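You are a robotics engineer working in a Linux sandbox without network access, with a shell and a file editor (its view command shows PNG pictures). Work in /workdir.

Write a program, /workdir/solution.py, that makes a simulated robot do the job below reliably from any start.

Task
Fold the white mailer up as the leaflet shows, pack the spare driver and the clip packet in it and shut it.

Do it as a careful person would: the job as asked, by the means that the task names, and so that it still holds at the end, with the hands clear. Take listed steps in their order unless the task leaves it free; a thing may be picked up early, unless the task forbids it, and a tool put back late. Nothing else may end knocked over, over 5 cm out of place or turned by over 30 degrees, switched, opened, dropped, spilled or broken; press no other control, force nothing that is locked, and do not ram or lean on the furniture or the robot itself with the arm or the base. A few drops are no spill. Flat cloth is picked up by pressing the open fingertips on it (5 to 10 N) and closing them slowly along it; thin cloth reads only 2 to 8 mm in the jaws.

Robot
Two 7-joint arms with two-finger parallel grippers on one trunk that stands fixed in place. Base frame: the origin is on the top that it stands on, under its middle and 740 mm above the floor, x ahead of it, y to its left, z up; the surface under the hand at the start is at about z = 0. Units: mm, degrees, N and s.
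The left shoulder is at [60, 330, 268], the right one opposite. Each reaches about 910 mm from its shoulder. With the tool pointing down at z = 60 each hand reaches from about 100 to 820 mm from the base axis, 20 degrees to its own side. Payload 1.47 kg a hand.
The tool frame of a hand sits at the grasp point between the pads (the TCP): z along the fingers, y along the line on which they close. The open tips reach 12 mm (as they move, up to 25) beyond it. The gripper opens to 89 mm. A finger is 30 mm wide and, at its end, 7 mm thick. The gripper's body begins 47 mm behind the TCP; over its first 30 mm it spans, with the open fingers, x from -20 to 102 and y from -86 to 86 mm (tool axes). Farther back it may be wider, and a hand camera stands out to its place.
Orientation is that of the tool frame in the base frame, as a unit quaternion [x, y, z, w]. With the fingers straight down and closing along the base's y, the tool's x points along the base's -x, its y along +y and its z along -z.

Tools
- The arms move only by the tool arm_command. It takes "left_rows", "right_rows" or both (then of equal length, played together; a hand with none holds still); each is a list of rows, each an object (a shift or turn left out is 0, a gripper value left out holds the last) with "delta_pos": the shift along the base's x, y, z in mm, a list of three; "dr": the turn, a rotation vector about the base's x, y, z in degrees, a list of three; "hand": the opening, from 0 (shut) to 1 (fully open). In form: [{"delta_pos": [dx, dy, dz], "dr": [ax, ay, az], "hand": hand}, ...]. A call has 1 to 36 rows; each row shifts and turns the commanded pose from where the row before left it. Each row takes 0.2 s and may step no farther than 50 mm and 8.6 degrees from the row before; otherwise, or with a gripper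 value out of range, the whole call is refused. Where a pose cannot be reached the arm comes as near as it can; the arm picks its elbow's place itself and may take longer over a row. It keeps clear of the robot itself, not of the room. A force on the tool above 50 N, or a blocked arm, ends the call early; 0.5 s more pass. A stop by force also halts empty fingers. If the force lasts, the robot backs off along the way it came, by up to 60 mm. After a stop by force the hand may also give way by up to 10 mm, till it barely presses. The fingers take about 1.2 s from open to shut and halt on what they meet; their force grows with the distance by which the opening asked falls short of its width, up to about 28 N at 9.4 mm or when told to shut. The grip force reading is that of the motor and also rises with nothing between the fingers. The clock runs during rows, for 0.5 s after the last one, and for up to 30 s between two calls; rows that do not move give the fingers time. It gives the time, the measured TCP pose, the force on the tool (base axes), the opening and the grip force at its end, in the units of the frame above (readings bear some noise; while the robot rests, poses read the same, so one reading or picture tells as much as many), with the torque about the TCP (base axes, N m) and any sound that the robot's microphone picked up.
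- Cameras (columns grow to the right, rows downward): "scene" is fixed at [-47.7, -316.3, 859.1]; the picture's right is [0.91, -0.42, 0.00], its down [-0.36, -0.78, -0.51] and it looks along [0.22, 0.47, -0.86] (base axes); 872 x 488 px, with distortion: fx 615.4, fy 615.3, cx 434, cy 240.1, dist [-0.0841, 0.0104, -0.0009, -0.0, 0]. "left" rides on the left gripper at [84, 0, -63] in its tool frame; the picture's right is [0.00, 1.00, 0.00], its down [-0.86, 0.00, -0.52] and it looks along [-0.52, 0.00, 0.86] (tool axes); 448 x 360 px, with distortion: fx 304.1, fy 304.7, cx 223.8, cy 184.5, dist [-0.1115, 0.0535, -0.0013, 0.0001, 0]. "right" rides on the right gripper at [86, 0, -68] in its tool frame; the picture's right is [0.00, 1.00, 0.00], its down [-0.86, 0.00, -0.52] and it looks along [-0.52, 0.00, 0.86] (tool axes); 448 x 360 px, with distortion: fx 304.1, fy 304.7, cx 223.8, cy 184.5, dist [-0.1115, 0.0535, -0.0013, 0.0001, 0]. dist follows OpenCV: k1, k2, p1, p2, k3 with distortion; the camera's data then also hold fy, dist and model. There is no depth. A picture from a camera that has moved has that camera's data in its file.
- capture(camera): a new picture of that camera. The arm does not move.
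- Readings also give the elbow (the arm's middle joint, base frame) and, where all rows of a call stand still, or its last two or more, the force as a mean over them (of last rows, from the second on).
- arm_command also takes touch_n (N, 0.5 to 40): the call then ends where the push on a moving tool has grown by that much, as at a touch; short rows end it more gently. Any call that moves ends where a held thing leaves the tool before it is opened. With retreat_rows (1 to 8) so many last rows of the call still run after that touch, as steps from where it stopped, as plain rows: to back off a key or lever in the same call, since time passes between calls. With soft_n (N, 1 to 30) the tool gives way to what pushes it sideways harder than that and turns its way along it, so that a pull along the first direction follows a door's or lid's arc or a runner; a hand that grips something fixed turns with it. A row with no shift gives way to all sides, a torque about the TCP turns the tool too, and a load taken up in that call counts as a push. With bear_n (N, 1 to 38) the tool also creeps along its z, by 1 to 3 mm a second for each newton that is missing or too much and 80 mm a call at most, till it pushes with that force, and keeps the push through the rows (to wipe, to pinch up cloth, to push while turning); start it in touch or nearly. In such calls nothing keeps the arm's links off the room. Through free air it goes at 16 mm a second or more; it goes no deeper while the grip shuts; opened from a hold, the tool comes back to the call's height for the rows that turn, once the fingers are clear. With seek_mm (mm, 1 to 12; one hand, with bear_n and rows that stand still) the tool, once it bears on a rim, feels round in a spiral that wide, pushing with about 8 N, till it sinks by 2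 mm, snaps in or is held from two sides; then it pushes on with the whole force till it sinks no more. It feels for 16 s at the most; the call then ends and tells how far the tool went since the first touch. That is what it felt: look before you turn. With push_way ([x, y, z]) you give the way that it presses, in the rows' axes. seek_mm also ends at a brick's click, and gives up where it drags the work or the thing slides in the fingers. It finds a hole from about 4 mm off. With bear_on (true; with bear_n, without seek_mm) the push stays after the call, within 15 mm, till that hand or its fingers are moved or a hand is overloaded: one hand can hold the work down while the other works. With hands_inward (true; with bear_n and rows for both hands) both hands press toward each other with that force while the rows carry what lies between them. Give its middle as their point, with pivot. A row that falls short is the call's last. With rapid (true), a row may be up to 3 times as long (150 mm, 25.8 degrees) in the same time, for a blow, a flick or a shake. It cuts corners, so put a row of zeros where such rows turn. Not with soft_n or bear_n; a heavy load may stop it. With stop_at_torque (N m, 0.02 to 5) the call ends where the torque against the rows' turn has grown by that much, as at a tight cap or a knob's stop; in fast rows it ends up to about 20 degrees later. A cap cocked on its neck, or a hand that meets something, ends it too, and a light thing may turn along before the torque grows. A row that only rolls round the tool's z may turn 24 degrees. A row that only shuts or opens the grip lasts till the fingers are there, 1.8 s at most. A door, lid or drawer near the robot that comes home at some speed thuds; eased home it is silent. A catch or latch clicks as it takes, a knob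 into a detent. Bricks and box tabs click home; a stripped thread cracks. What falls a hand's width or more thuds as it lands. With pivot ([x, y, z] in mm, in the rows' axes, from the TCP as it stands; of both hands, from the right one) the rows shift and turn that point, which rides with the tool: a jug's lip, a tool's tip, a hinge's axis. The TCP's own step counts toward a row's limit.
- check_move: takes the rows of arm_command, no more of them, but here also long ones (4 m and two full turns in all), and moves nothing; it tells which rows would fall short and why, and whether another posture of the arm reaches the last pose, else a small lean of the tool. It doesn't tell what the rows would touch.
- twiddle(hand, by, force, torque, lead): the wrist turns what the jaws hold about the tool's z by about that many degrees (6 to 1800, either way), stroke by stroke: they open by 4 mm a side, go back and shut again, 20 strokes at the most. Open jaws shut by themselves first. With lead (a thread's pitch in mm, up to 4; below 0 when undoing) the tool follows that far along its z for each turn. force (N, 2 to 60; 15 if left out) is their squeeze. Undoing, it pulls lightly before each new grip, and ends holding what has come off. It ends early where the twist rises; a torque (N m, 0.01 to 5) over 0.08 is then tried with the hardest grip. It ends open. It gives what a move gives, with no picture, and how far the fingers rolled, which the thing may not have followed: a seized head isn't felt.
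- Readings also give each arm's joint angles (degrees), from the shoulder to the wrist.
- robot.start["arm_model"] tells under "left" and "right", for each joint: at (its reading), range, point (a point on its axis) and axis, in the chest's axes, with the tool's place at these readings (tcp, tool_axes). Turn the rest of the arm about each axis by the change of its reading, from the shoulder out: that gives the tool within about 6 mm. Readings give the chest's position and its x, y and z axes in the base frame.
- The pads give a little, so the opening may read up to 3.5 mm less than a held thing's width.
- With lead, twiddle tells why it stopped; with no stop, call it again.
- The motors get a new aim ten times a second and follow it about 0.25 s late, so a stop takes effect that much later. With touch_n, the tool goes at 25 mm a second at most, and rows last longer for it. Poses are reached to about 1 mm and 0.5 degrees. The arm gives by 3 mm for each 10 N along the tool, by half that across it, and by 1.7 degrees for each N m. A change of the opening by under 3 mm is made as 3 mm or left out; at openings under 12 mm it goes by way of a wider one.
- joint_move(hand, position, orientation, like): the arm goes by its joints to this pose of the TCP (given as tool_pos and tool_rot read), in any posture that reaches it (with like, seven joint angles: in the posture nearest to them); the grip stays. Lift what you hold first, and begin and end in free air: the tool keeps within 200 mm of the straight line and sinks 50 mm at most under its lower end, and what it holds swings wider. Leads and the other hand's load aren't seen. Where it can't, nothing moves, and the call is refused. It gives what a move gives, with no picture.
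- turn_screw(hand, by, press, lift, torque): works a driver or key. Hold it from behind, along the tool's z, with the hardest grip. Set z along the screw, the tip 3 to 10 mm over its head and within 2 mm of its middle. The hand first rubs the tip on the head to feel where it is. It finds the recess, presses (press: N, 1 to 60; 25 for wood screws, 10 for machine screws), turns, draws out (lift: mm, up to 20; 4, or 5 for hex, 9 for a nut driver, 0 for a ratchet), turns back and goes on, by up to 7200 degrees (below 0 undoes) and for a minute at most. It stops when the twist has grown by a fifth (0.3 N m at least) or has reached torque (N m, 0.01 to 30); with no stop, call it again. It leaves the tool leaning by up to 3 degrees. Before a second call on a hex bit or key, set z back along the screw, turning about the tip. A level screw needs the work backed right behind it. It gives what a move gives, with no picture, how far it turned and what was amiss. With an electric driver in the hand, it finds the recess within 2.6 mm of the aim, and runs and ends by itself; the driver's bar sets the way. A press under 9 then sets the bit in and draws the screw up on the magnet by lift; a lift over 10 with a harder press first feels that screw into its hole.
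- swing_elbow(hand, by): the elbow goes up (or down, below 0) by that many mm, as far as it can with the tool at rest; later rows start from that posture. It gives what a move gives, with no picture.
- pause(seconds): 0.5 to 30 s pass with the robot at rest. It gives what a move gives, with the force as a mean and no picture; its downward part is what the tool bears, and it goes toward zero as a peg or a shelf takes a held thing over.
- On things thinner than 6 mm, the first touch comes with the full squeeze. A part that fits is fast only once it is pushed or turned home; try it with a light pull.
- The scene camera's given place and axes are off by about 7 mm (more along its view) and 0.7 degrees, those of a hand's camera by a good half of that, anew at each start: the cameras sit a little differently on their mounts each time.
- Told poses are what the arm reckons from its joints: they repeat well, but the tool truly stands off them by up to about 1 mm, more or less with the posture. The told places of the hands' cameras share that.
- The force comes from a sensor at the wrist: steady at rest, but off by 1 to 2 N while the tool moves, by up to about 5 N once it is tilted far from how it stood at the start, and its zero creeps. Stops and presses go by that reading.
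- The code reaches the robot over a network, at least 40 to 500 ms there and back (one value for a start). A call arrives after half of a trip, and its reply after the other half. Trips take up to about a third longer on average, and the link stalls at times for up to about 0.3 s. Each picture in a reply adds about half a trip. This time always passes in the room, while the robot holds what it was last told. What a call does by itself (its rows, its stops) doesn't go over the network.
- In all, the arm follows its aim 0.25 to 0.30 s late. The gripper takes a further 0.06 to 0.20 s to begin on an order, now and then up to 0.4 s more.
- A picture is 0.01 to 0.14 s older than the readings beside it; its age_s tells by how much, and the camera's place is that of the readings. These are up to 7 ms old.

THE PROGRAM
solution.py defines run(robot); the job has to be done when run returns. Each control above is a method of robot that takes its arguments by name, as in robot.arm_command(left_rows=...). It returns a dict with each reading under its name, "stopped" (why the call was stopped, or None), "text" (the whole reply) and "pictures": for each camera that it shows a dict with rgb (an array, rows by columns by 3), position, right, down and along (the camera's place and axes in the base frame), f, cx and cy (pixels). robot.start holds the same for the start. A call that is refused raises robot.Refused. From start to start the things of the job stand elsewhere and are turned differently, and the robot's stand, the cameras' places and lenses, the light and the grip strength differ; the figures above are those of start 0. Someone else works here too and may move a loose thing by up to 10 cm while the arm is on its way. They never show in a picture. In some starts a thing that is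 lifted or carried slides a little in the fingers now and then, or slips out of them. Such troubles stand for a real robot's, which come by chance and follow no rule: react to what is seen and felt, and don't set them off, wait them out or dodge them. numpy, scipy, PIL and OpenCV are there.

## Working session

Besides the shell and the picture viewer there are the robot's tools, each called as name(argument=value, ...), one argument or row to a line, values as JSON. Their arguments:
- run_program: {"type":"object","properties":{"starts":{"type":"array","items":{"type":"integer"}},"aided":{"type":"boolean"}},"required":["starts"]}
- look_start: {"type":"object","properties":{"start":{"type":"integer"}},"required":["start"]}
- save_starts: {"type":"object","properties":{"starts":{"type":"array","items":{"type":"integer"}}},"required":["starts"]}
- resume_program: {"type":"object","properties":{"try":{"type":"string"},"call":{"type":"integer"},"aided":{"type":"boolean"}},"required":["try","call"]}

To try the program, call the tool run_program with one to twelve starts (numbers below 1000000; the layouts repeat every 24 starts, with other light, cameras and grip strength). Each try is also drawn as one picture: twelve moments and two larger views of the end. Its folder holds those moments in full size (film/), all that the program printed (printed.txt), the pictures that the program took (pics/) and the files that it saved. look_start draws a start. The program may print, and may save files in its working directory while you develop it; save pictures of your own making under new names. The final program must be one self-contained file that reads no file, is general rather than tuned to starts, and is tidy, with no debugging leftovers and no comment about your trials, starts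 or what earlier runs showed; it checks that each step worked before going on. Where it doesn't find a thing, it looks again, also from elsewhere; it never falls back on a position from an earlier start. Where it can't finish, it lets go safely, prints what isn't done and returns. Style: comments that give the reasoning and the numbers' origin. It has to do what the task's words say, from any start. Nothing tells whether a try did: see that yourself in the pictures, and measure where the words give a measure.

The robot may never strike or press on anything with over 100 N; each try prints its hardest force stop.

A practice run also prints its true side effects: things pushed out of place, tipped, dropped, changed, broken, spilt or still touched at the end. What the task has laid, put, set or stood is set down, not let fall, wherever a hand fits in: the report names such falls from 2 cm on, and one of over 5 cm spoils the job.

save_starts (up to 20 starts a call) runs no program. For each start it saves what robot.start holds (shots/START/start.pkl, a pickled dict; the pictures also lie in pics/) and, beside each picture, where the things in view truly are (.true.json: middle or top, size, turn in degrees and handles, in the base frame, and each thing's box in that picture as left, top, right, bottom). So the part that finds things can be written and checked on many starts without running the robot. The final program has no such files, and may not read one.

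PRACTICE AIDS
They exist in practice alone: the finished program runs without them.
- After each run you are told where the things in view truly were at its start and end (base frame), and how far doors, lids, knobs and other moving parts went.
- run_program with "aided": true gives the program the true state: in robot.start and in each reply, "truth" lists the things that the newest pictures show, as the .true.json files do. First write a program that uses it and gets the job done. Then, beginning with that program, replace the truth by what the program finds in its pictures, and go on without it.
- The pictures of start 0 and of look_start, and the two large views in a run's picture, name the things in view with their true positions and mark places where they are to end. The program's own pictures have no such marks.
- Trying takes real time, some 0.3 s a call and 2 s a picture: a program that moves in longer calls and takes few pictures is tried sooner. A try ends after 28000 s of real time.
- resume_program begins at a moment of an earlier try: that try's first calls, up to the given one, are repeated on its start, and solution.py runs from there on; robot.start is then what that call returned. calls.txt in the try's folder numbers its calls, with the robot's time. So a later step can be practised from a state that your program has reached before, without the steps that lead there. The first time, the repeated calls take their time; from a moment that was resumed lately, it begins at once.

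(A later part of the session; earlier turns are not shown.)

```bash
cd /workdir && ls && wc -l core.py vision.py scene.py ways.py plan.py hands.py job.py
```

```text
all.sh
cam.py
core.py
dbg.py
ed.py
hands.py
job.py
lay.py
lg.py
mk.sh
mont.py
old
ops.py
p.py
pics
pl.py
plan.py
q.py
runs
scene.py
shots
sim.py
solution.py
start0
survey.pkl
t.py
t_ik.py
t_shape.py
v.py
vision.py
ways.py
x.py
  386 core.py
  299 vision.py
  182 scene.py
  198 ways.py
  165 plan.py
  253 hands.py
  368 job.py
 1851 total
```

```bash
cd /workdir && cat job.py
```

```text
# ------------------------------------------------------------------ the job

ATTEMPTS = 3


class Job(Worker):
    """The steps of the leaflet. Each begins from what is seen, so that it can be done again if its check fails."""

    def __init__(self, robot):
        super().__init__(robot)
        self.plan = None
        self.near = 1           # the side of the mailer that is nearer to the leaflet

    def steps(self):
        driver, clips = self.scene.items
        return [('find the things', self.survey),
                ('draw the blank out', self.fetch),
                ('fold up the back wall', self.fold_back),
                ('fold up the front wall', self.fold_front),
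                ('fold in the first ears', lambda: self.fold_ears(self.near)),
                ('fold in the other ears', lambda: self.fold_ears(-self.near)),
                ('roll the first side wall in', lambda: self.fold_side(self.near, self.stand_walls)),
                ('roll the other side wall in', lambda: self.fold_side(-self.near, self.clamp)),
                ('pack the spare driver', lambda: self.pack(driver, self.near)),
                ('pack the clip packet', lambda: self.pack(clips, -self.near)),
                ('fold in the first wing', lambda: self.fold_wing(self.near)),
                ('fold in the other wing', lambda: self.fold_wing(-self.near)),
                ('fold the tuck flap', lambda: self.fold_tuck(-self.near)),
                ('shut the lid', lambda: self.shut_lid(-self.near))]

    def survey(self):
        """Each hand looks at its end of the table and, from four sides, at the middle."""
        views, central = [], []
        for hand in HANDS:
            self.rise(hand, HIGH + 40)
        outside = {h: Way(vec(290, -s * 540, HIGH + 50), attitude(0), OPEN) for s, h in SIDE_HAND.items()}
        for hand in HANDS:
            self.hover(hand, outside[hand])
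            views.append(self.scene.view(hand))
        for s, hand in SIDE_HAND.items():
            for x, y, camera in ((270, 120, 90), (280, 40, 0), (230, -60, -90), (270, 0, 180)):
                self.hover(hand, Way(vec(x, -s * y, HIGH + 30), attitude(-s * camera), OPEN))
                views.append(self.scene.view(hand))
            central.append(views[-3])
            self.park(hand)
        self.scene.survey(views, central)
        for item in self.scene.items:
            if not item.frame:
                self.find(item)
        self.plan = choose(plans(self.scene), 'fold the mailer')
        self.near = leaflet_side(self.scene, self.plan.work)

    def find_blank(self, *creases):
        views = []
        for view in self.glances(self.mailer.frame.at(0, 110), 3):
            views.append(view)
            if self.scene.track(views, creases):
                return
        raise Trouble('the mailer was not found')

    def put_aside(self, item, route):
        """Move an item if it is in the way or can't be taken for packing where it lies; tells whether it did."""
        scene, work = self.scene, self.plan.work
        if (is_aside(scene, item, item.frame.at(0, 0), work, route)
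                and any(room > 0.5 for room, _ in packing_grips(scene, item, item.frame, work))):
            return False
        hand, grip, frame = choose(moves_aside(scene, item, work, route), f'take the {item.name}')
        goal = carried(grip, item.frame, frame)
        item.doubted = True
        self.park(OTHER[hand])
        self.shift(item, hand, grip, [goal.shifted(UP * 40), goal], 30)
        item.frame = frame
        return True

    def make_way(self, item, route):
        for _ in range(3):
            if item.doubted:
                self.find(item)
            if not self.put_aside(item, route):
                return
        raise Trouble(f'the {item.name} is still in the way')

    def fetch(self):
        """Bring the flat blank to the staging place, and leave its tuck flap raised as a handle."""
        staging, work = self.plan.staging, self.plan.work
        for _ in range(4):
            route = plan_route(self.scene, staging)
            for item in self.scene.items:
                self.make_way(item, [self.mailer.frame, *route, Frame(*np.mean([staging[:3], work[:3]], axis=0))])
            self.find_blank(*[flap for flap in HANDLES if self.mailer.angles[flap]])
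            blank = self.mailer.frame
            if (np.linalg.norm(staging.local(blank.at(0, 0))) < 12 and abs(wrap(blank.yaw - staging.yaw)) < 4
                    and self.mailer.angles['tuck'] > 25):
                return
            self.draw_blank(route)
        raise Trouble('the blank does not come to its place')

    def draw_blank(self, route):
        """The fingers slide on flat card as easily as the card on the table, so it is drawn by a raised flap."""
        body = self.body
        flap, hand, planned, holder, route = choose(grips_on_blank(self.scene, route), 'pick up the blank')
        handle, angle, before = HANDLES[flap], self.mailer.angles[flap], self.mailer.frame
        self.park(OTHER[hand])
        self.hover(hand, *drawing_ways(self.mailer, flap, planned, route))
        self.hover(OTHER[hand], holder)
        self.hold(OTHER[hand], holder, 25, heading(planned.bearing(0)) * handle.load * 0.3)
        self.look(hand)
        blank = self.mailer.frame
        hinge = planned.moved(before, blank)
        if np.linalg.norm(planned.local(hinge.at(0, 0))) > AMPLE:
            raise Trouble('the blank has been moved')
        if angle < FLAT:
            self.mailer.angles[flap] = FLAT
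            hinge = self.pry(hand, hinge, flap)
        else:
            body.go(hand, straddle_ways(hinge, handle.length, angle)[0].at_height(HIGH))
        self.mailer.angles[flap] = 50
        grip = self.take_flap(hand, hinge, flap, angle).shifted(UP * 6)
        body.go(hand, grip)
        self.park(OTHER[hand])
        body.go(hand, *[carried(grip, blank, frame) for frame in route], speed=100, spin=25)
        self.mailer.frame = route[-1]
        # The jaws follow the flap as it springs back, or it would push the blank away.
        body.go(hand, carried(hinge.way(28, 0, grip.point[2], 90, width=26), blank, route[-1]), speed=25)

    def fold_back(self):
        """Lift back wall and lid together by the tuck flap, go on to the work place, and crease the wall there.

        A crease that is held for some seconds keeps 0.58 of its angle, so the wall is taken to its stop at 136.
        """
        body, side, work = self.body, self.plan.holder, self.plan.work
        hand, helper, angle = SIDE_HAND[-side], SIDE_HAND[side], self.mailer.angles['tuck']
        self.park(hand)
        self.hold(helper, *self.sighted(helper, floor_way(self.box(side))), 20)
        box = self.box(side)
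        self.hover(hand, *raising_ways(box, work))
        self.take_flap(hand, tuck_frame(box), 'tuck', angle)
        body.go(hand, *[raising_way(box, a) for a in range(8, 89, 8)], speed=120)
        body.wait(2)
        body.go(hand, *[raising_way(box, a) for a in range(80, 55, -8)], speed=120)
        del self.holds[helper]
        body.go(helper, body.aim[helper].at_height(60), box.way(130, -12, 160, 0))
        body.go(hand, raising_way(work.side(side), 56), speed=80)
        self.mailer.frame = work
        self.mailer.angles.update(back=56, tuck=34)
        self.pin(side)
        box = self.box(side)
        body.go(hand, *[raising_way(box, a) for a in range(64, 121, 8)], speed=120)
        body.go(hand, *[raising_way(box, a) for a in (128, 136, 141)], speed=50)
        body.wait(8)
        body.go(hand, *[raising_way(box, a) for a in range(136, 79, -8)], speed=120)
        body.grip(hand, 60)
        self.mailer.angles.update(back=79, tuck=5)
        self.inspect(-side, 0, 'back')
        self.expect('the back wall', 'back', 65)

    def expect(self, what, crease, least):
        if self.mailer.angles[crease] < least:
            raise Trouble(f'{what} stands at only {self.mailer.angles[crease]:.0f} degrees')

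    def fold_front(self):
        """Pick the front wall up by its edge, then push it over to 130 degrees with the side of a finger."""
        body = self.body
        side = choose(((room_at_front(self.scene, self.box(s)), s) for s in (-self.near, self.near)),
                      'raise the front wall')
        hand = SIDE_HAND[-side]
        if self.mailer.angles['front'] < FLAT:
            self.park(hand)
            self.hold(OTHER[hand], *self.sighted(OTHER[hand], brace_way(self.box(side))), 28,
                      heading(self.box(side).bearing(-90)) * 6)
            hinge = hinge_frame(self.box(side), 'front', -32, -90)
            self.hover(hand, edge_way(hinge, WALL + 8, 10))
            self.pry(hand, hinge, 'front')
            self.mailer.angles['front'] = 27
        self.pin(side)
        box = self.box(side)

        def at(y, z):
            return box.way(-32, y, z, 180)

        sweep = [at(-HALF_WIDTH - 42 * cos(a) - FINGER, CARD + 42 * sin(a)) for a in range(90, 143, 13)]
        if body.aim[hand].point[2] > 100:
            self.travel(hand, at(-128, 80), *sweep)
        body.go(hand, at(-128, 80), at(-128, 10), at(-118, 14), at(-100, 28), at(-60, 40), speed=90)
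        body.go(hand, *sweep, speed=60)
        body.wait(5)
        body.go(hand, *sweep[::-1], at(-85, 42), at(-85, 80), speed=60)
        self.mailer.angles['front'] = 74
        self.inspect(-side, 0, 'front', 'back')
        self.expect('the front wall', 'front', 62)

    def fold_ears(self, side):
        body, hand = self.body, SIDE_HAND[side]
        self.pin(-side)
        front, back, away = ear_ways(self.box(side), self.mailer.angles['back'])
        self.travel(hand, *front, *back)
        for ways in (front, back):
            body.go(hand, *ways, speed=70)
            body.wait(3)
        body.go(hand, *away, speed=70)
        ears = ('front ear', side), ('back ear', side)
        self.mailer.angles.update(dict.fromkeys(ears, 85), front=64, back=64)
        self.inspect(side, 0, 'front', 'back', *ears)
        for ear in ears:
            self.expect('an ear', ear, 70)

    def stand_walls(self, side):
        """Draw front and back wall upright by the ears of one side, and keep them so by pinching both ears."""
        body, hand, box = self.body, SIDE_HAND[side], self.box(side)

        def at(y, z, lean):
            return side_way(box, EAR_X + 0.5, y, z, 30, forward=lean)

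        self.pin(-side)
        self.travel(hand, at(32, 85, 0), at(0, 10, 27))
        for wall, lean in ((1, 0), (-1, 27)):
            body.go(hand, at(wall * 32, 29, lean), speed=80)
            body.grip(hand, 0)
            crease = box.at(0, wall * HALF_WIDTH, CARD / 2)
            body.go(hand, *[swung(body.aim[hand], crease, heading(box.yaw) * wall * a) for a in (9, 18, 27)], speed=40)
            body.wait(1)
            body.grip(hand, 30)
        body.go(hand, at(1, 27, 8))
        free = body.force(hand)
        body.grip(hand, 0)
        # The ears' tips stand 12 mm above the floor; pressing them down on it turns both walls upright.
        floor = body.measured(hand).point[2] - 11.8
        for _ in range(14):
            height = body.measured(hand).point[2] - floor
            if height < 0.7:
                break
            self.sink(hand, min(3, height * 0.6), free)
        body.press(hand, -UP * 5, free)
        self.holds[hand] = Hold('ears', lambda: body.grip(hand, 30))

    def sink(self, hand, depth, free):
        """Go down, giving way to what pushes sideways."""
        step = (self.body.force(hand) - free) * vec(1, 1, 0) / 8 - UP * depth
        self.body.go(hand, self.body.aim[hand].shifted(step), speed=30)

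    def fold_side(self, side, steady):
        """Crease the end of a side flap, roll the flap over the ears and press its tab into the slot."""
        body, hand, flap = self.body, SIDE_HAND[side], ('inner', 1)
        steady(-side)
        self.inspect(side, -90)
        box = self.box(side)
        hinge = hinge_frame(box, flap, 0, -90)
        self.hover(hand, edge_way(hinge, HANDLES[flap].length + 8, 10), *roll_ways(box))
        hinge = self.pry(hand, hinge, flap)
        hinge = Frame(*hinge.at(0, 14)[:2], hinge.yaw, hinge.mirror)
        grip = self.take_flap(hand, hinge, flap)
        arc = [lifted(grip, hinge, HANDLES[flap].length, a) for a in range(12, 85, 12)]
        body.go(hand, *arc, speed=80)
        body.wait(2)
        body.go(hand, *arc[:2:-1], speed=80)
        body.grip(hand, 30)
        body.go(hand, body.aim[hand].at_height(135))
        body.go(hand, *roll_ways(box), speed=80)
        clicks = body.clicks
        for squeeze in (7, 0):
            # The tab snaps in at about 20 N; 38 N set the top of the wall square.
            body.grip(hand, squeeze)
            for _ in range(12):
                lack = 38 - body.force(hand)[2]
                if lack < 3:
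                    break
                self.sink(hand, min(3, lack / 3), 0)
            body.wait(3)
            body.go(hand, body.aim[hand].at_height(body.measured(hand).point[2] + 1))
            if body.clicks > clicks:
                break
        body.grip(hand, 40)
        body.go(hand, body.aim[hand].at_height(60), box.way(80, -14, 110, -90, width=40))
        if body.clicks == clicks:
            raise Trouble('the tab of the side wall did not click home')
        self.mailer.angles.update({(name, side): 90 for name in ('outer', 'rim', 'inner', 'front ear', 'back ear')},
                                  front=90, back=90)
        self.rise(OTHER[hand])
        self.park(OTHER[hand])
        self.inspect(side, -90)

    def pack(self, item, side):
        scene, body = self.scene, self.body
        item.doubted = True
        self.make_way(item, [])
        hand, camera = choose(packing_grips(scene, item, item.frame, self.mailer.frame), f'take the {item.name}')
        ways = packing_ways(self.box(side), item.size)
        self.park(OTHER[hand])
        self.shift(item, hand, item_way(item.frame, item.size, camera), ways, 6)
        item.frame = None
        body.go(hand, body.aim[hand].shifted(-ways[-1].rot[:, 2] * 75), speed=80)
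        self.inspect(1 if hand == 'right' else -1, -90)

    def fold_wing(self, side):
        """Fold a wing flat against the lid for a second; it springs back to 96 degrees."""
        body, hand = self.body, SIDE_HAND[side]
        self.park(hand)
        self.clamp(-side)
        self.inspect(side, 0)
        box = self.box(side)
        ways = wing_ways(box)
        self.travel(hand, *ways)
        body.go(hand, *ways[1:], speed=80)
        body.grip(hand, 0)
        body.wait(1)
        body.go(hand, *[box.way(x, y, z, 0, 0, 33, width, pad=-90)
                        for x, y, z, width in ((57, 28, 124, 30), (80, 16, 120, 44), (130, 16, 120, 44))], speed=80)
        self.mailer.angles['wing', side] = 96
        self.inspect(side, 0, ('wing', side))
        self.expect('the wing', ('wing', side), 87)

    def fold_tuck(self, side):
        body, hand = self.body, SIDE_HAND[side]
        self.clamp(-side)
        box = self.box(side)
        # The lid gives way backward, as the hand can't lean over far enough by itself.
        bend = [tuck_way(box, -25 * t, 78 * t) for t in (0.25, 0.5, 0.75, 1)]
        self.travel(hand, tuck_way(box, 0, 0, 60), *bend, *itertools.chain(*closing_ways(box)))
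        self.pinch(hand)
        body.go(hand, *bend, speed=60)
        body.wait(5)
        body.go(hand, tuck_way(box, -14, 62), tuck_way(box, -4, 45), speed=60)
        body.grip(hand, 66)
        body.go(hand, box.way(44, 32, 185, 180, width=66), box.way(44, 32, 228, 180, width=66))
        self.mailer.angles['tuck'] = 35

    def shut_lid(self, side):
        body, hand = self.body, SIDE_HAND[side]
        self.clamp(-side)
        sweep, lead, home = closing_ways(self.box(side))
        if body.aim[hand].point[2] > HIGH - 15:
            self.travel(hand, *sweep, *lead, *home)
        body.go(hand, *sweep[:3], speed=80)
        free = body.force(hand)
        body.go(hand, *sweep[3:], speed=50)
        self.park(OTHER[hand])
        body.go(hand, *lead, *home, speed=50)
        body.push(hand, -UP, 12, 12, free)
        body.wait(5)
        body.go(hand, body.aim[hand].at_height(150))
        self.mailer.angles.update(lid=90, tuck=90)
        self.inspect(side, -90, 'lid')
        self.expect('the lid', 'lid', 86)

    def recover(self):
        self.let_go()
        if self.plan:
            self.find_blank()


def run(robot):
    job = Job(robot)
    steps = job.steps()
    for index, (name, step) in enumerate(steps):
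        for attempt in range(ATTEMPTS):
            try:
                if attempt:
                    job.recover()
                step()
                break
            except Trouble as trouble:
                print(f'Could not {name}: {trouble}.')
        else:
            print('Not done:', ', '.join(name for name, _ in steps[index:]))
            break
    job.let_go()
```

```bash
cd /workdir && cat hands.py ways.py
```

```text
# ------------------------------------------------------------------ handling

Hold = namedtuple('Hold', 'name end')       # what a hand holds, and what it has to do before it can rise


class Worker:
    """The skills that the steps share: getting about, looking, holding down, picking up."""

    def __init__(self, robot):
        self.body = Body(robot)
        self.scene = Scene(self.body)
        self.mailer = self.scene.mailer
        self.holds = {}

    def box(self, side):
        return self.mailer.frame.side(side)

    # -------------------------------------------------------------- getting about

    def rise(self, hand, high=HIGH):
        if hand in self.holds:
            self.holds.pop(hand).end()
        if self.body.aim[hand].point[2] < high - 15:
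            self.body.go(hand, self.body.aim[hand].at_height(high), speed=220)

    def posture(self, hand, ways):
        joints = self.scene.posture(hand, ways, np.vstack([MAST, self.body.balls(OTHER[hand])])).joints
        if joints is None:
            raise Trouble('a pose is out of reach')
        return joints

    def obstacles(self, hand):
        return np.vstack([MAST, self.body.balls(OTHER[hand]), *([self.scene.mailer_balls()] if self.mailer.frame else [])])

    def swing(self, hand, way, joints):
        body = self.body
        route = self.scene.swing_route(hand, body.joints(hand), joints, self.obstacles(hand), 1500)
        if route is None:
            raise Trouble(f'the {hand} arm has no free way')
        for via in route[:-1]:
            body.swing(hand, body.arm[hand].way(via, 0), via)
        body.swing(hand, way, joints)

    def hover(self, hand, way, *later):
        """Go high above a waypoint, in a posture that also serves for the later ones."""
        self.rise(hand)
        if self.body.aim[hand].width > way.width + 1:
            self.body.grip(hand, way.width)
        ways = [*approach(way), *later]
        self.swing(hand, ways[0], self.posture(hand, ways))
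        if self.body.aim[hand].width < way.width - 1:
            self.body.grip(hand, way.width)

    def travel(self, hand, way, *later):
        self.hover(hand, way, *later)
        self.body.go(hand, way, speed=200)

    def sighted(self, hand, *ways):
        """Go above waypoints at the mailer and look; gives them for where the mailer is now."""
        for _ in range(3):
            self.hover(hand, *ways)
            before, point = self.mailer.frame, ways[0].point
            self.look(hand)
            ways = [carried(way, before, self.mailer.frame) for way in ways]
            if np.linalg.norm(ways[0].point - point) < AMPLE:
                return ways
        raise Trouble('the mailer does not keep its place')

    def park(self, hand):
        if np.linalg.norm(self.body.aim[hand].point - parked(hand).point) > 1:
            self.hover(hand, parked(hand))

    def let_go(self):
        """Get both hands clear from wherever a step was broken off, the one that holds the mailer last."""
        for hand in sorted(HANDS, key=lambda h: h in self.holds):
            with contextlib.suppress(Trouble):
                aim = self.body.aim[hand]
                if hand not in self.holds and aim.point[2] < HIGH - 15:
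                    self.body.grip(hand, min(OPEN, self.body.width(hand) + 16))
                    self.body.go(hand, self.body.aim[hand].shifted(-aim.rot[:, 2] * 45), speed=50)
            with contextlib.suppress(Trouble):
                self.rise(hand)
        for hand in HANDS * 2:      # one may have to make way before the other can go
            with contextlib.suppress(Trouble):
                self.park(hand)

    # -------------------------------------------------------------- looking

    def glances(self, target, count):
        """Yields views of a point on the table from up to `count` sides."""
        for hand, way in itertools.islice(viewpoints(self.scene, target), count):
            self.park(OTHER[hand])
            self.hover(hand, way)
            yield self.scene.view(hand)

    def find(self, item):
        """Look for an item where it was last seen, then all over the table."""
        targets = [vec(x, s * y, 0) for x, y in ((280, 170), (30, 190), (300, 460), (60, 560), (480, 200))
                   for s in (1, -1)]
        if item.frame:
            last = item.frame.at(0, 0)
            targets = sorted([last, *targets], key=lambda target: np.linalg.norm(target - last))
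        for count, target in itertools.product((1, 3), targets):
            if self.scene.table_margin(target) > -60:
                if any(self.scene.spot(item, [view]) for view in self.glances(target, count)):
                    return
        raise Trouble(f'the {item.name} was not found')

    def look(self, hand, *creases):
        """Measure the mailer's place and some of its creases from where a hand is."""
        if not self.scene.track([self.scene.view(hand)], creases):
            raise Trouble('the mailer is not as expected')

    def inspect(self, side, camera, *creases):
        """The same from above, with the camera beside the mailer (0) or before it (-90)."""
        hand, box = SIDE_HAND[side], self.box(side)
        self.hover(hand, box.way(*((95, 0) if camera == 0 else (60, -15)), HIGH, camera, width=OPEN))
        self.look(hand, *creases)

    # -------------------------------------------------------------- holding

    def holding(self, hand, name):
        return hand in self.holds and self.holds[hand].name == name

    def hold(self, hand, way, newtons, brace=0, name='down'):
        """From above, press fingertips on flat card; `brace` is a sideways force against the push that is to come."""
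        body = self.body
        body.go(hand, over(way, CARD + 8), speed=200)
        free = body.force(hand)
        self.holds[hand] = Hold(name, lambda: None)
        body.go(hand, body.aim[hand].shifted(-UP * 10), speed=50)
        if not body.push(hand, -UP, newtons * 0.8, 30, free):
            raise Trouble('the holding hand found no table')
        body.press(hand, brace - UP * newtons, free)

    def pin(self, side):
        hand = SIDE_HAND[side]
        if not self.holding(hand, 'pin'):
            self.hold(hand, *self.sighted(hand, pin_way(self.box(side))), 30, name='pin')

    def clamp(self, side):
        """Hold the box by a finished side wall, which is three layers thick."""
        body, hand = self.body, SIDE_HAND[side]
        if self.holding(hand, 'clamp'):
            return
        above, astride, away = self.sighted(hand, *clamp_ways(self.box(side)))

        def end():
            body.grip(hand, above.width)
            body.go(hand, above, away)

        body.go(hand, above, speed=200)
        body.go(hand, astride, touch_n=10)
        self.holds[hand] = Hold('clamp', end)
        if not 2 * CARD < body.grip(hand, 0) < 4.5 * CARD:
            raise Trouble('the side wall is not in the jaws')

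    # -------------------------------------------------------------- flaps

    def pry(self, hand, hinge, flap):
        """From above its edge, lift a flap by pushing on that edge and rising; gives the crease's frame as felt."""
        body, length, load = self.body, HANDLES[flap].length, HANDLES[flap].load
        inward = -heading(hinge.bearing(0))

        def back_of(way):
            return hinge.local(way.point) - vec(FINGER, 0, 0)

        body.go(hand, edge_way(hinge, length + 8, 10), speed=200)
        free = body.force(hand)
        body.go(hand, edge_way(hinge, length + 8, 1), speed=40)
        body.push(hand, -UP, 2.5, 8, free)
        table = back_of(body.measured(hand))[2] + 0.1
        body.go(hand, edge_way(hinge, length + 8, table), edge_way(hinge, length - 1, table), speed=30)
        if not (body.push(hand, inward, load * 0.45, 12, free)
                and body.press(hand, inward * load - UP, free) @ inward > load * 0.6):
            raise Trouble('the edge of the flap was not felt')
        crease = back_of(body.measured(hand))[0] - length
        radius = back_of(body.aim[hand])[0] - crease       # less than the flap's length: that keeps up the push
        body.go(hand, *[lifted(body.aim[hand], hinge, radius, angle) for angle in range(10, 61, 10)], speed=60)
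        held = np.linalg.norm(body.force(hand) - free) > load * 0.25
        hinge = Frame(*hinge.at(crease, 0)[:2], hinge.yaw, hinge.mirror)
        body.go(hand, edge_way(hinge, length * 0.75, length * 0.8), edge_way(hinge, length + 8, length * 0.6),
                edge_way(hinge, length + 8, length + 5), speed=60)
        if not held:
            raise Trouble('the flap slid off the finger')
        return hinge

    def take_flap(self, hand, hinge, flap, angle=0):
        """Pinch a flap that no longer lies flat, upright."""
        ways = straddle_ways(hinge, HANDLES[flap].length, angle)
        self.body.go(hand, *ways[:2], speed=100)
        self.body.go(hand, *ways[2:], speed=60)
        self.pinch(hand)
        return self.body.aim[hand]

    def pinch(self, hand):
        if not CARD / 2 < self.body.grip(hand, 0) < 2 * CARD:
            raise Trouble('the flap is not in the jaws')

    # -------------------------------------------------------------- items

    def pick(self, item, hand, way):
        """Take an item, after a last look from just above it; 7 mm of squeeze make about 20 N."""
        body, wide = self.body, way.opened(min(OPEN, way.width + 30))
        self.travel(hand, wide.shifted(UP * 45), wide)
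        if not item.lies_in(self.scene.view(hand)):
            raise Trouble(f'the {item.name} has been moved')
        body.go(hand, wide.shifted(UP * 22))
        body.go(hand, wide, touch_n=8)
        body.grip(hand, way.width - 7)
        self.check_held(item, hand, way)

    def check_held(self, item, hand, way):
        if abs(self.body.width(hand) - way.width) > 4.5:
            raise Trouble(f'the {item.name} is not in the jaws')

    def carry(self, item, hand, *ways):
        """Bring the item in the hand to the first waypoint, at the least height at which the way is free."""
        body = self.body
        for high in (100, 160, HIGH):
            path = [*approach(ways[0], high), *ways[1:]]
            begin = body.arm[hand].solve(body.aim[hand].at_height(high), body.joints(hand))
            end = self.posture(hand, path)
            if begin is not None and self.scene.swings_clear(hand, begin, end, self.obstacles(hand), 2 * AMPLE):
                break
        self.rise(hand, high)
        self.check_held(item, hand, ways[0])
        self.swing(hand, path[0], end)
        body.go(hand, ways[0].opened(body.aim[hand].width))
        self.check_held(item, hand, ways[0])

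    def set_down(self, item, hand, way, clear):
        """Lower the item in the hand until it stands, which should be at `way`, and open the jaws by `clear`."""
        body = self.body
        low = way.opened(body.aim[hand].width)
        body.go(hand, low.shifted(UP * 14), speed=50)
        body.touches(hand, low.shifted(-UP * 3), 4)
        self.check_held(item, hand, way)
        body.grip(hand, min(OPEN, way.width + clear))

    def shift(self, item, hand, grip, ways, clear):
        """Take an item to the last of `ways`; if that can't be done while it is still held, put it back."""
        self.pick(item, hand, grip)
        try:
            self.carry(item, hand, *ways)
            self.set_down(item, hand, ways[-1], clear)
        except Trouble:
            if self.body.width(hand) > grip.width - 4.5:
                self.carry(item, hand, grip.shifted(UP * 40), grip)
                self.set_down(item, hand, grip, 30)
            raise


# ------------------------------------------------------------------ the motions
# All are told in the frame of the mailer, with x toward the side of the hand that makes them, or in the frame
# of a crease. The numbers follow from the sizes of the panels and of a finger (30 wide, 6.5 thick).

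FINGER = 6.5
PINCH = 28              # a flap is pinched this far from its crease
FLAT = 20               # a flap that stands lower than this many degrees has no room for a finger under it
SIDE_HAND = {1: 'right', -1: 'left'}

# Flaps whose free edge can be picked up: middle of the crease; azimuth and length of the flap; the push on the
# edge at which friction lifts it against the crease; places along the crease that have a straight edge; and how
# far behind the crease the blank may be held down without another crease giving way first.
Handle = namedtuple('Handle', 'x y out length load offsets behind')
HANDLES = {'tuck': Handle(0, HALF_WIDTH + WALL + LID, 90, TUCK, 14, (0, 30, -30), (76,)),
           ('inner', 1): Handle(151, 0, 0, 65, 6, (0,), (90, 140, 190)),
           ('inner', -1): Handle(-151, 0, 180, 65, 6, (0,), (90, 140, 190)),
           'front': Handle(0, -HALF_WIDTH, -90, WALL, 14, (32, -32, 60, -60), (70,))}


def over(way, z):
    """The waypoint raised so that the lowest corner of its fingers is at height z."""
    drop = abs(way.rot[2, 0]) * 15 + abs(way.rot[2, 1]) * (way.width / 2 + FINGER)
    return way.by(0).at_height(z + drop)


def swung(way, pivot, rotvec):
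    """The waypoint turned about an axis through `pivot`."""
    return way._replace(point=pivot + turn(rotvec) @ (way.point - pivot), rot=turn(rotvec) @ way.rot)


def carried(way, old, new):
    """Where a hand that holds a thing has to be for it to go from one frame to another."""
    old, new = old.side(1), new.side(1)
    return way._replace(point=new.place(old.local(way.point)), rot=turn(UP * (new.yaw - old.yaw)) @ way.rot)


def hinge_frame(box, flap, along=0, camera=90):
    """Frame on a flap's crease: x out along the flap, y toward the camera, which is `camera` degrees from there."""
    x, y, out = HANDLES[flap][:3]
    place = box.at(*(vec(x, y, 0) + heading(out + 90) * along))[:2]
    if camera * box.mirror > 0:
        return Frame(*place, box.bearing(out), 1)
    return Frame(*place, box.bearing(out) - 180, -1)


def edge_way(hinge, out, z):
    """Shut fingers with their back `out` from the crease, leaning in a little so as to catch a 3 mm edge."""
    return hinge.way(out + FINGER, 0, z, 90, 180, 1.5)


def straddle_ways(hinge, length, angle=0):
    """One finger stays behind the crease while the other scoops up a flap that stands at about `angle`."""
    angle = max(0, angle - 10)
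    out = length * cos(angle) + 6
    sweep = [(length * cos(a) + 1, length * sin(a) - 11) for a in (20, 34, 48) if a > angle]
    return [hinge.way(x, 0, z, 90, width=x + 10, pad=0)
            for x, z in ((out, length + 5), (out, max(8, length * sin(angle) - 14)), *sweep, (10, length - 27))]


def lifted(way, hinge, radius, angle):
    """The hand that holds a flap upright while the panel before it, `radius` long, rises to that angle."""
    return way.shifted(radius * (heading(hinge.bearing(0)) * (cos(angle) - 1) + UP * sin(angle)))


def tuck_frame(box):
    """On the crease of the tuck flap, for the hand that comes from the far side."""
    return hinge_frame(box, 'tuck', 30)


def raising_way(box, angle):
    """Holds the tuck flap with back wall and lid in line at that angle; past the vertical the hand leans along."""
    hinge = tuck_frame(box)
    way = lifted(hinge.way(-0.1 * max(0, angle - 90), 0, PINCH + 6, 90), hinge, WALL + LID, angle)
    return swung(way, way.point - UP * PINCH, heading(box.yaw) * max(0, angle - 104) / 2)


def raising_ways(box, work):
    """The main poses of that hand; the last two are at the work place."""
    return [*straddle_ways(tuck_frame(box), TUCK, 50), raising_way(box, 45), raising_way(box, 88),
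            *[raising_way(work.side(box.mirror), angle) for angle in (56, 141)]]


def floor_way(box):
    """Holds the floor down, clear of the rising back wall and its ear."""
    return box.way(66, -12, 0, 0, 20, 5)


def brace_way(box):
    """Holds the floor down in line with the far hand's push on the edge of the front wall."""
    return box.way(-30, 6, 0, 5, 30, 16)


def pin_way(box):
    """Holds the flat side flap down with spread fingers, so that the mailer can't turn; it leans off the wing."""
    return box.way(160, -3, 0, 0, 0, 14, 64)


def ear_ways(box, back):
    """Fold the front ear, hook the back ear forward, fold it. `back` is the angle of the back wall.

    Both are pushed to about 150 degrees and spring back to 85. Only one finger of the open hand goes behind the
    back ear, since the lid's wing is in the way of the rest.
    """
    def at(x, y, z=21, lean=0):
        return box.way(x, y, z, 0, 90, lean, pad=90)

    behind = np.interp(back, (58, 79), (84, 70))
    front = [at(146, -85, 16), at(128, -85, 16), at(128, -46, 16), at(116, -30, 18), at(96, -20), at(70, -16),
             at(46, -20)]
    hook = [over(box.way(x, y, 0, 0, 0, lean, 84, pad=90), 6) for x, y, lean in (
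        (155, 20, 20), (155, behind, 20), (129, behind, 20), (127, 38, 20), (108, 16, 5), (150, 16, 5))]
    rear = [at(x, y, lean=10) for x, y in ((142, 0), (142, 38), (122, 33), (108, 25), (94, 21), (70, 19), (46, 24))]
    return (front, [at(70, -14), at(104, -16), at(150, -16), *hook, *rear],
            [at(70, 16, lean=6), at(104, 16), at(150, 16)])


def side_way(box, x, y, z, width=0, out=0, forward=18, pad=None):
    """Camera to the front, jaws across a side wall; the wrist leans outward and, to clear the lid, forward."""
    way = box.way(x, y, z, -90, -90, forward, width, pad)
    return way._replace(rot=turn(heading(box.bearing(0) + 90) * out) @ way.rot)


def roll_ways(box):
    """The inner finger rolls the side flap up and over the ears; the outer one ends behind the wall."""
    def arc(angle, *more):
        return 90 + 84 * cos(angle), 4 + 84 * sin(angle), *more

    inner = ((180, 135, 30), (180, 60, 30), *[arc(a, 30) for a in (45, 58, 70, 82)], arc(94, 34, 4),
             arc(108, 44, 8), arc(122, 54, 12), (42, 61, 52, 10, 22), (47, 48, 40, 4, 28))
    outer = (86, 38, 32), (85.5, 33, 22), (85.5, 28, 11)
    return ([side_way(box, x, 22, *more, pad=180) for x, *more in inner]
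            + [side_way(box, x, 22, z, width, forward=30, pad=0) for x, z, width in outer])


def clamp_ways(box):
    """Over a finished side wall, astride it, and out from under the other hand."""
    return [side_way(box, x, y, z, 30, forward=lean) for x, y, z, lean in (
        (EAR_X, -32, 86, 26), (EAR_X, -8, 37, 26), (200, -38, 110, 10))]


def wing_ways(box):
    """The front finger stays before the lid while the other brings the wing round; then they pinch it flat."""
    return [box.way(x, y, z, 0, 0, 33, width, pad=-90) for x, y, z, width in (
        (122, 78, 110, 14), (122, 40, 110, 14), (116, 26, 110, 30), (100, 17, 112, 46), (78, 16, 118, 46),
        (58, 20, 124, 40), (57, 40, 124, 14))]


def lid_point(lid, tuck, along, off=0):
    """y and z of a point on the lid (`along` < 0) or the tuck flap, from their crease, `off` outside its middle."""
    def toward(angle):
        return vec(-sin(angle), cos(angle))

    slope = lid + (tuck if along > 0 else 0)
    return vec(HALF_WIDTH, WALL + CARD / 2) + LID * toward(lid) + along * toward(slope) + off * toward(slope - 90)


def tuck_way(box, lid, tuck, width=0):
    """Pinches the tuck flap from its free edge, with the lid and the flap at these angles."""
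    return box.way(44, *lid_point(lid, tuck, PINCH), 180, -90, lid + tuck, width)


def closing_ways(box):
    """Sweep the tuck flap down; astride it and the lid, lead it in behind the front wall; push the lid home.

    The flap must be bent by over 107 degrees when it passes the wall.
    """
    def astride(lid, tuck, front, rear=0, width=0):
        tip = lid_point(lid, tuck, front, CARD / 2)
        span = lid_point(lid, tuck, -rear, CARD / 2) - tip if rear else vec(width, 0)
        return box.way(20, *tip, 180, -90, azimuth(span), np.linalg.norm(span), pad=-90)

    sweep = [box.way(20, y, z, 180, width=50, pad=-90) for y, z in ((85, 228), (85, 184), (24, 184))]
    sweep += [astride(*pose, width=width) for *pose, width in (
        (0, 65, 41, 56), (0, 85, 40, 56), (0, 100, 38, 50), (2, 112, 36, 40))]
    lead = [astride(*pose) for pose in (
        (12, 113, 36, 24), (24, 113, 36, 30), (36, 113, 35, 36), (48, 114, 33, 36), (57, 114, 32, 36),
        (66, 108, 32, 40))]
    home = [box.way(20, *lid_point(lid, 0, -rear, CARD / 2), 180, -90, lean, width, pad=90)
            for lid, rear, width, lean in ((67, 40, 56, 0), (72, 34, 56, -18), (80, 28, 10, -18), (88, 24, 10, -2))]
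    return sweep, lead, home


PACKING_LEAN = 14       # the wrist leans forward by this much in the box, so an item is taken with the same lean


def item_way(frame, size, camera, lean=PACKING_LEAN):
    """Jaws on an item, 10 mm below its top: on its long sides (camera 0 or 180) or on its ends."""
    return frame.way(0, 0, max(size[2] - 10, 2 + 15 * abs(sin(lean))), camera, camera, lean,
                     size[0] if camera % 180 else size[1])


def packing_ways(box, size):
    """Over the box and in it, with 8 mm from the middle left for the inner finger; the knuckles lean off the wall."""
    low = side_way(box, 28, 2, size[2] - 10 + CARD + size[1] / 2 * sin(8), size[1], -8, PACKING_LEAN)
    low = low.shifted(heading(box.bearing(0)) * (39 - size[1]) / 2)
    return [low._replace(point=box.at(18, 2, 68 + size[2])), low]
```

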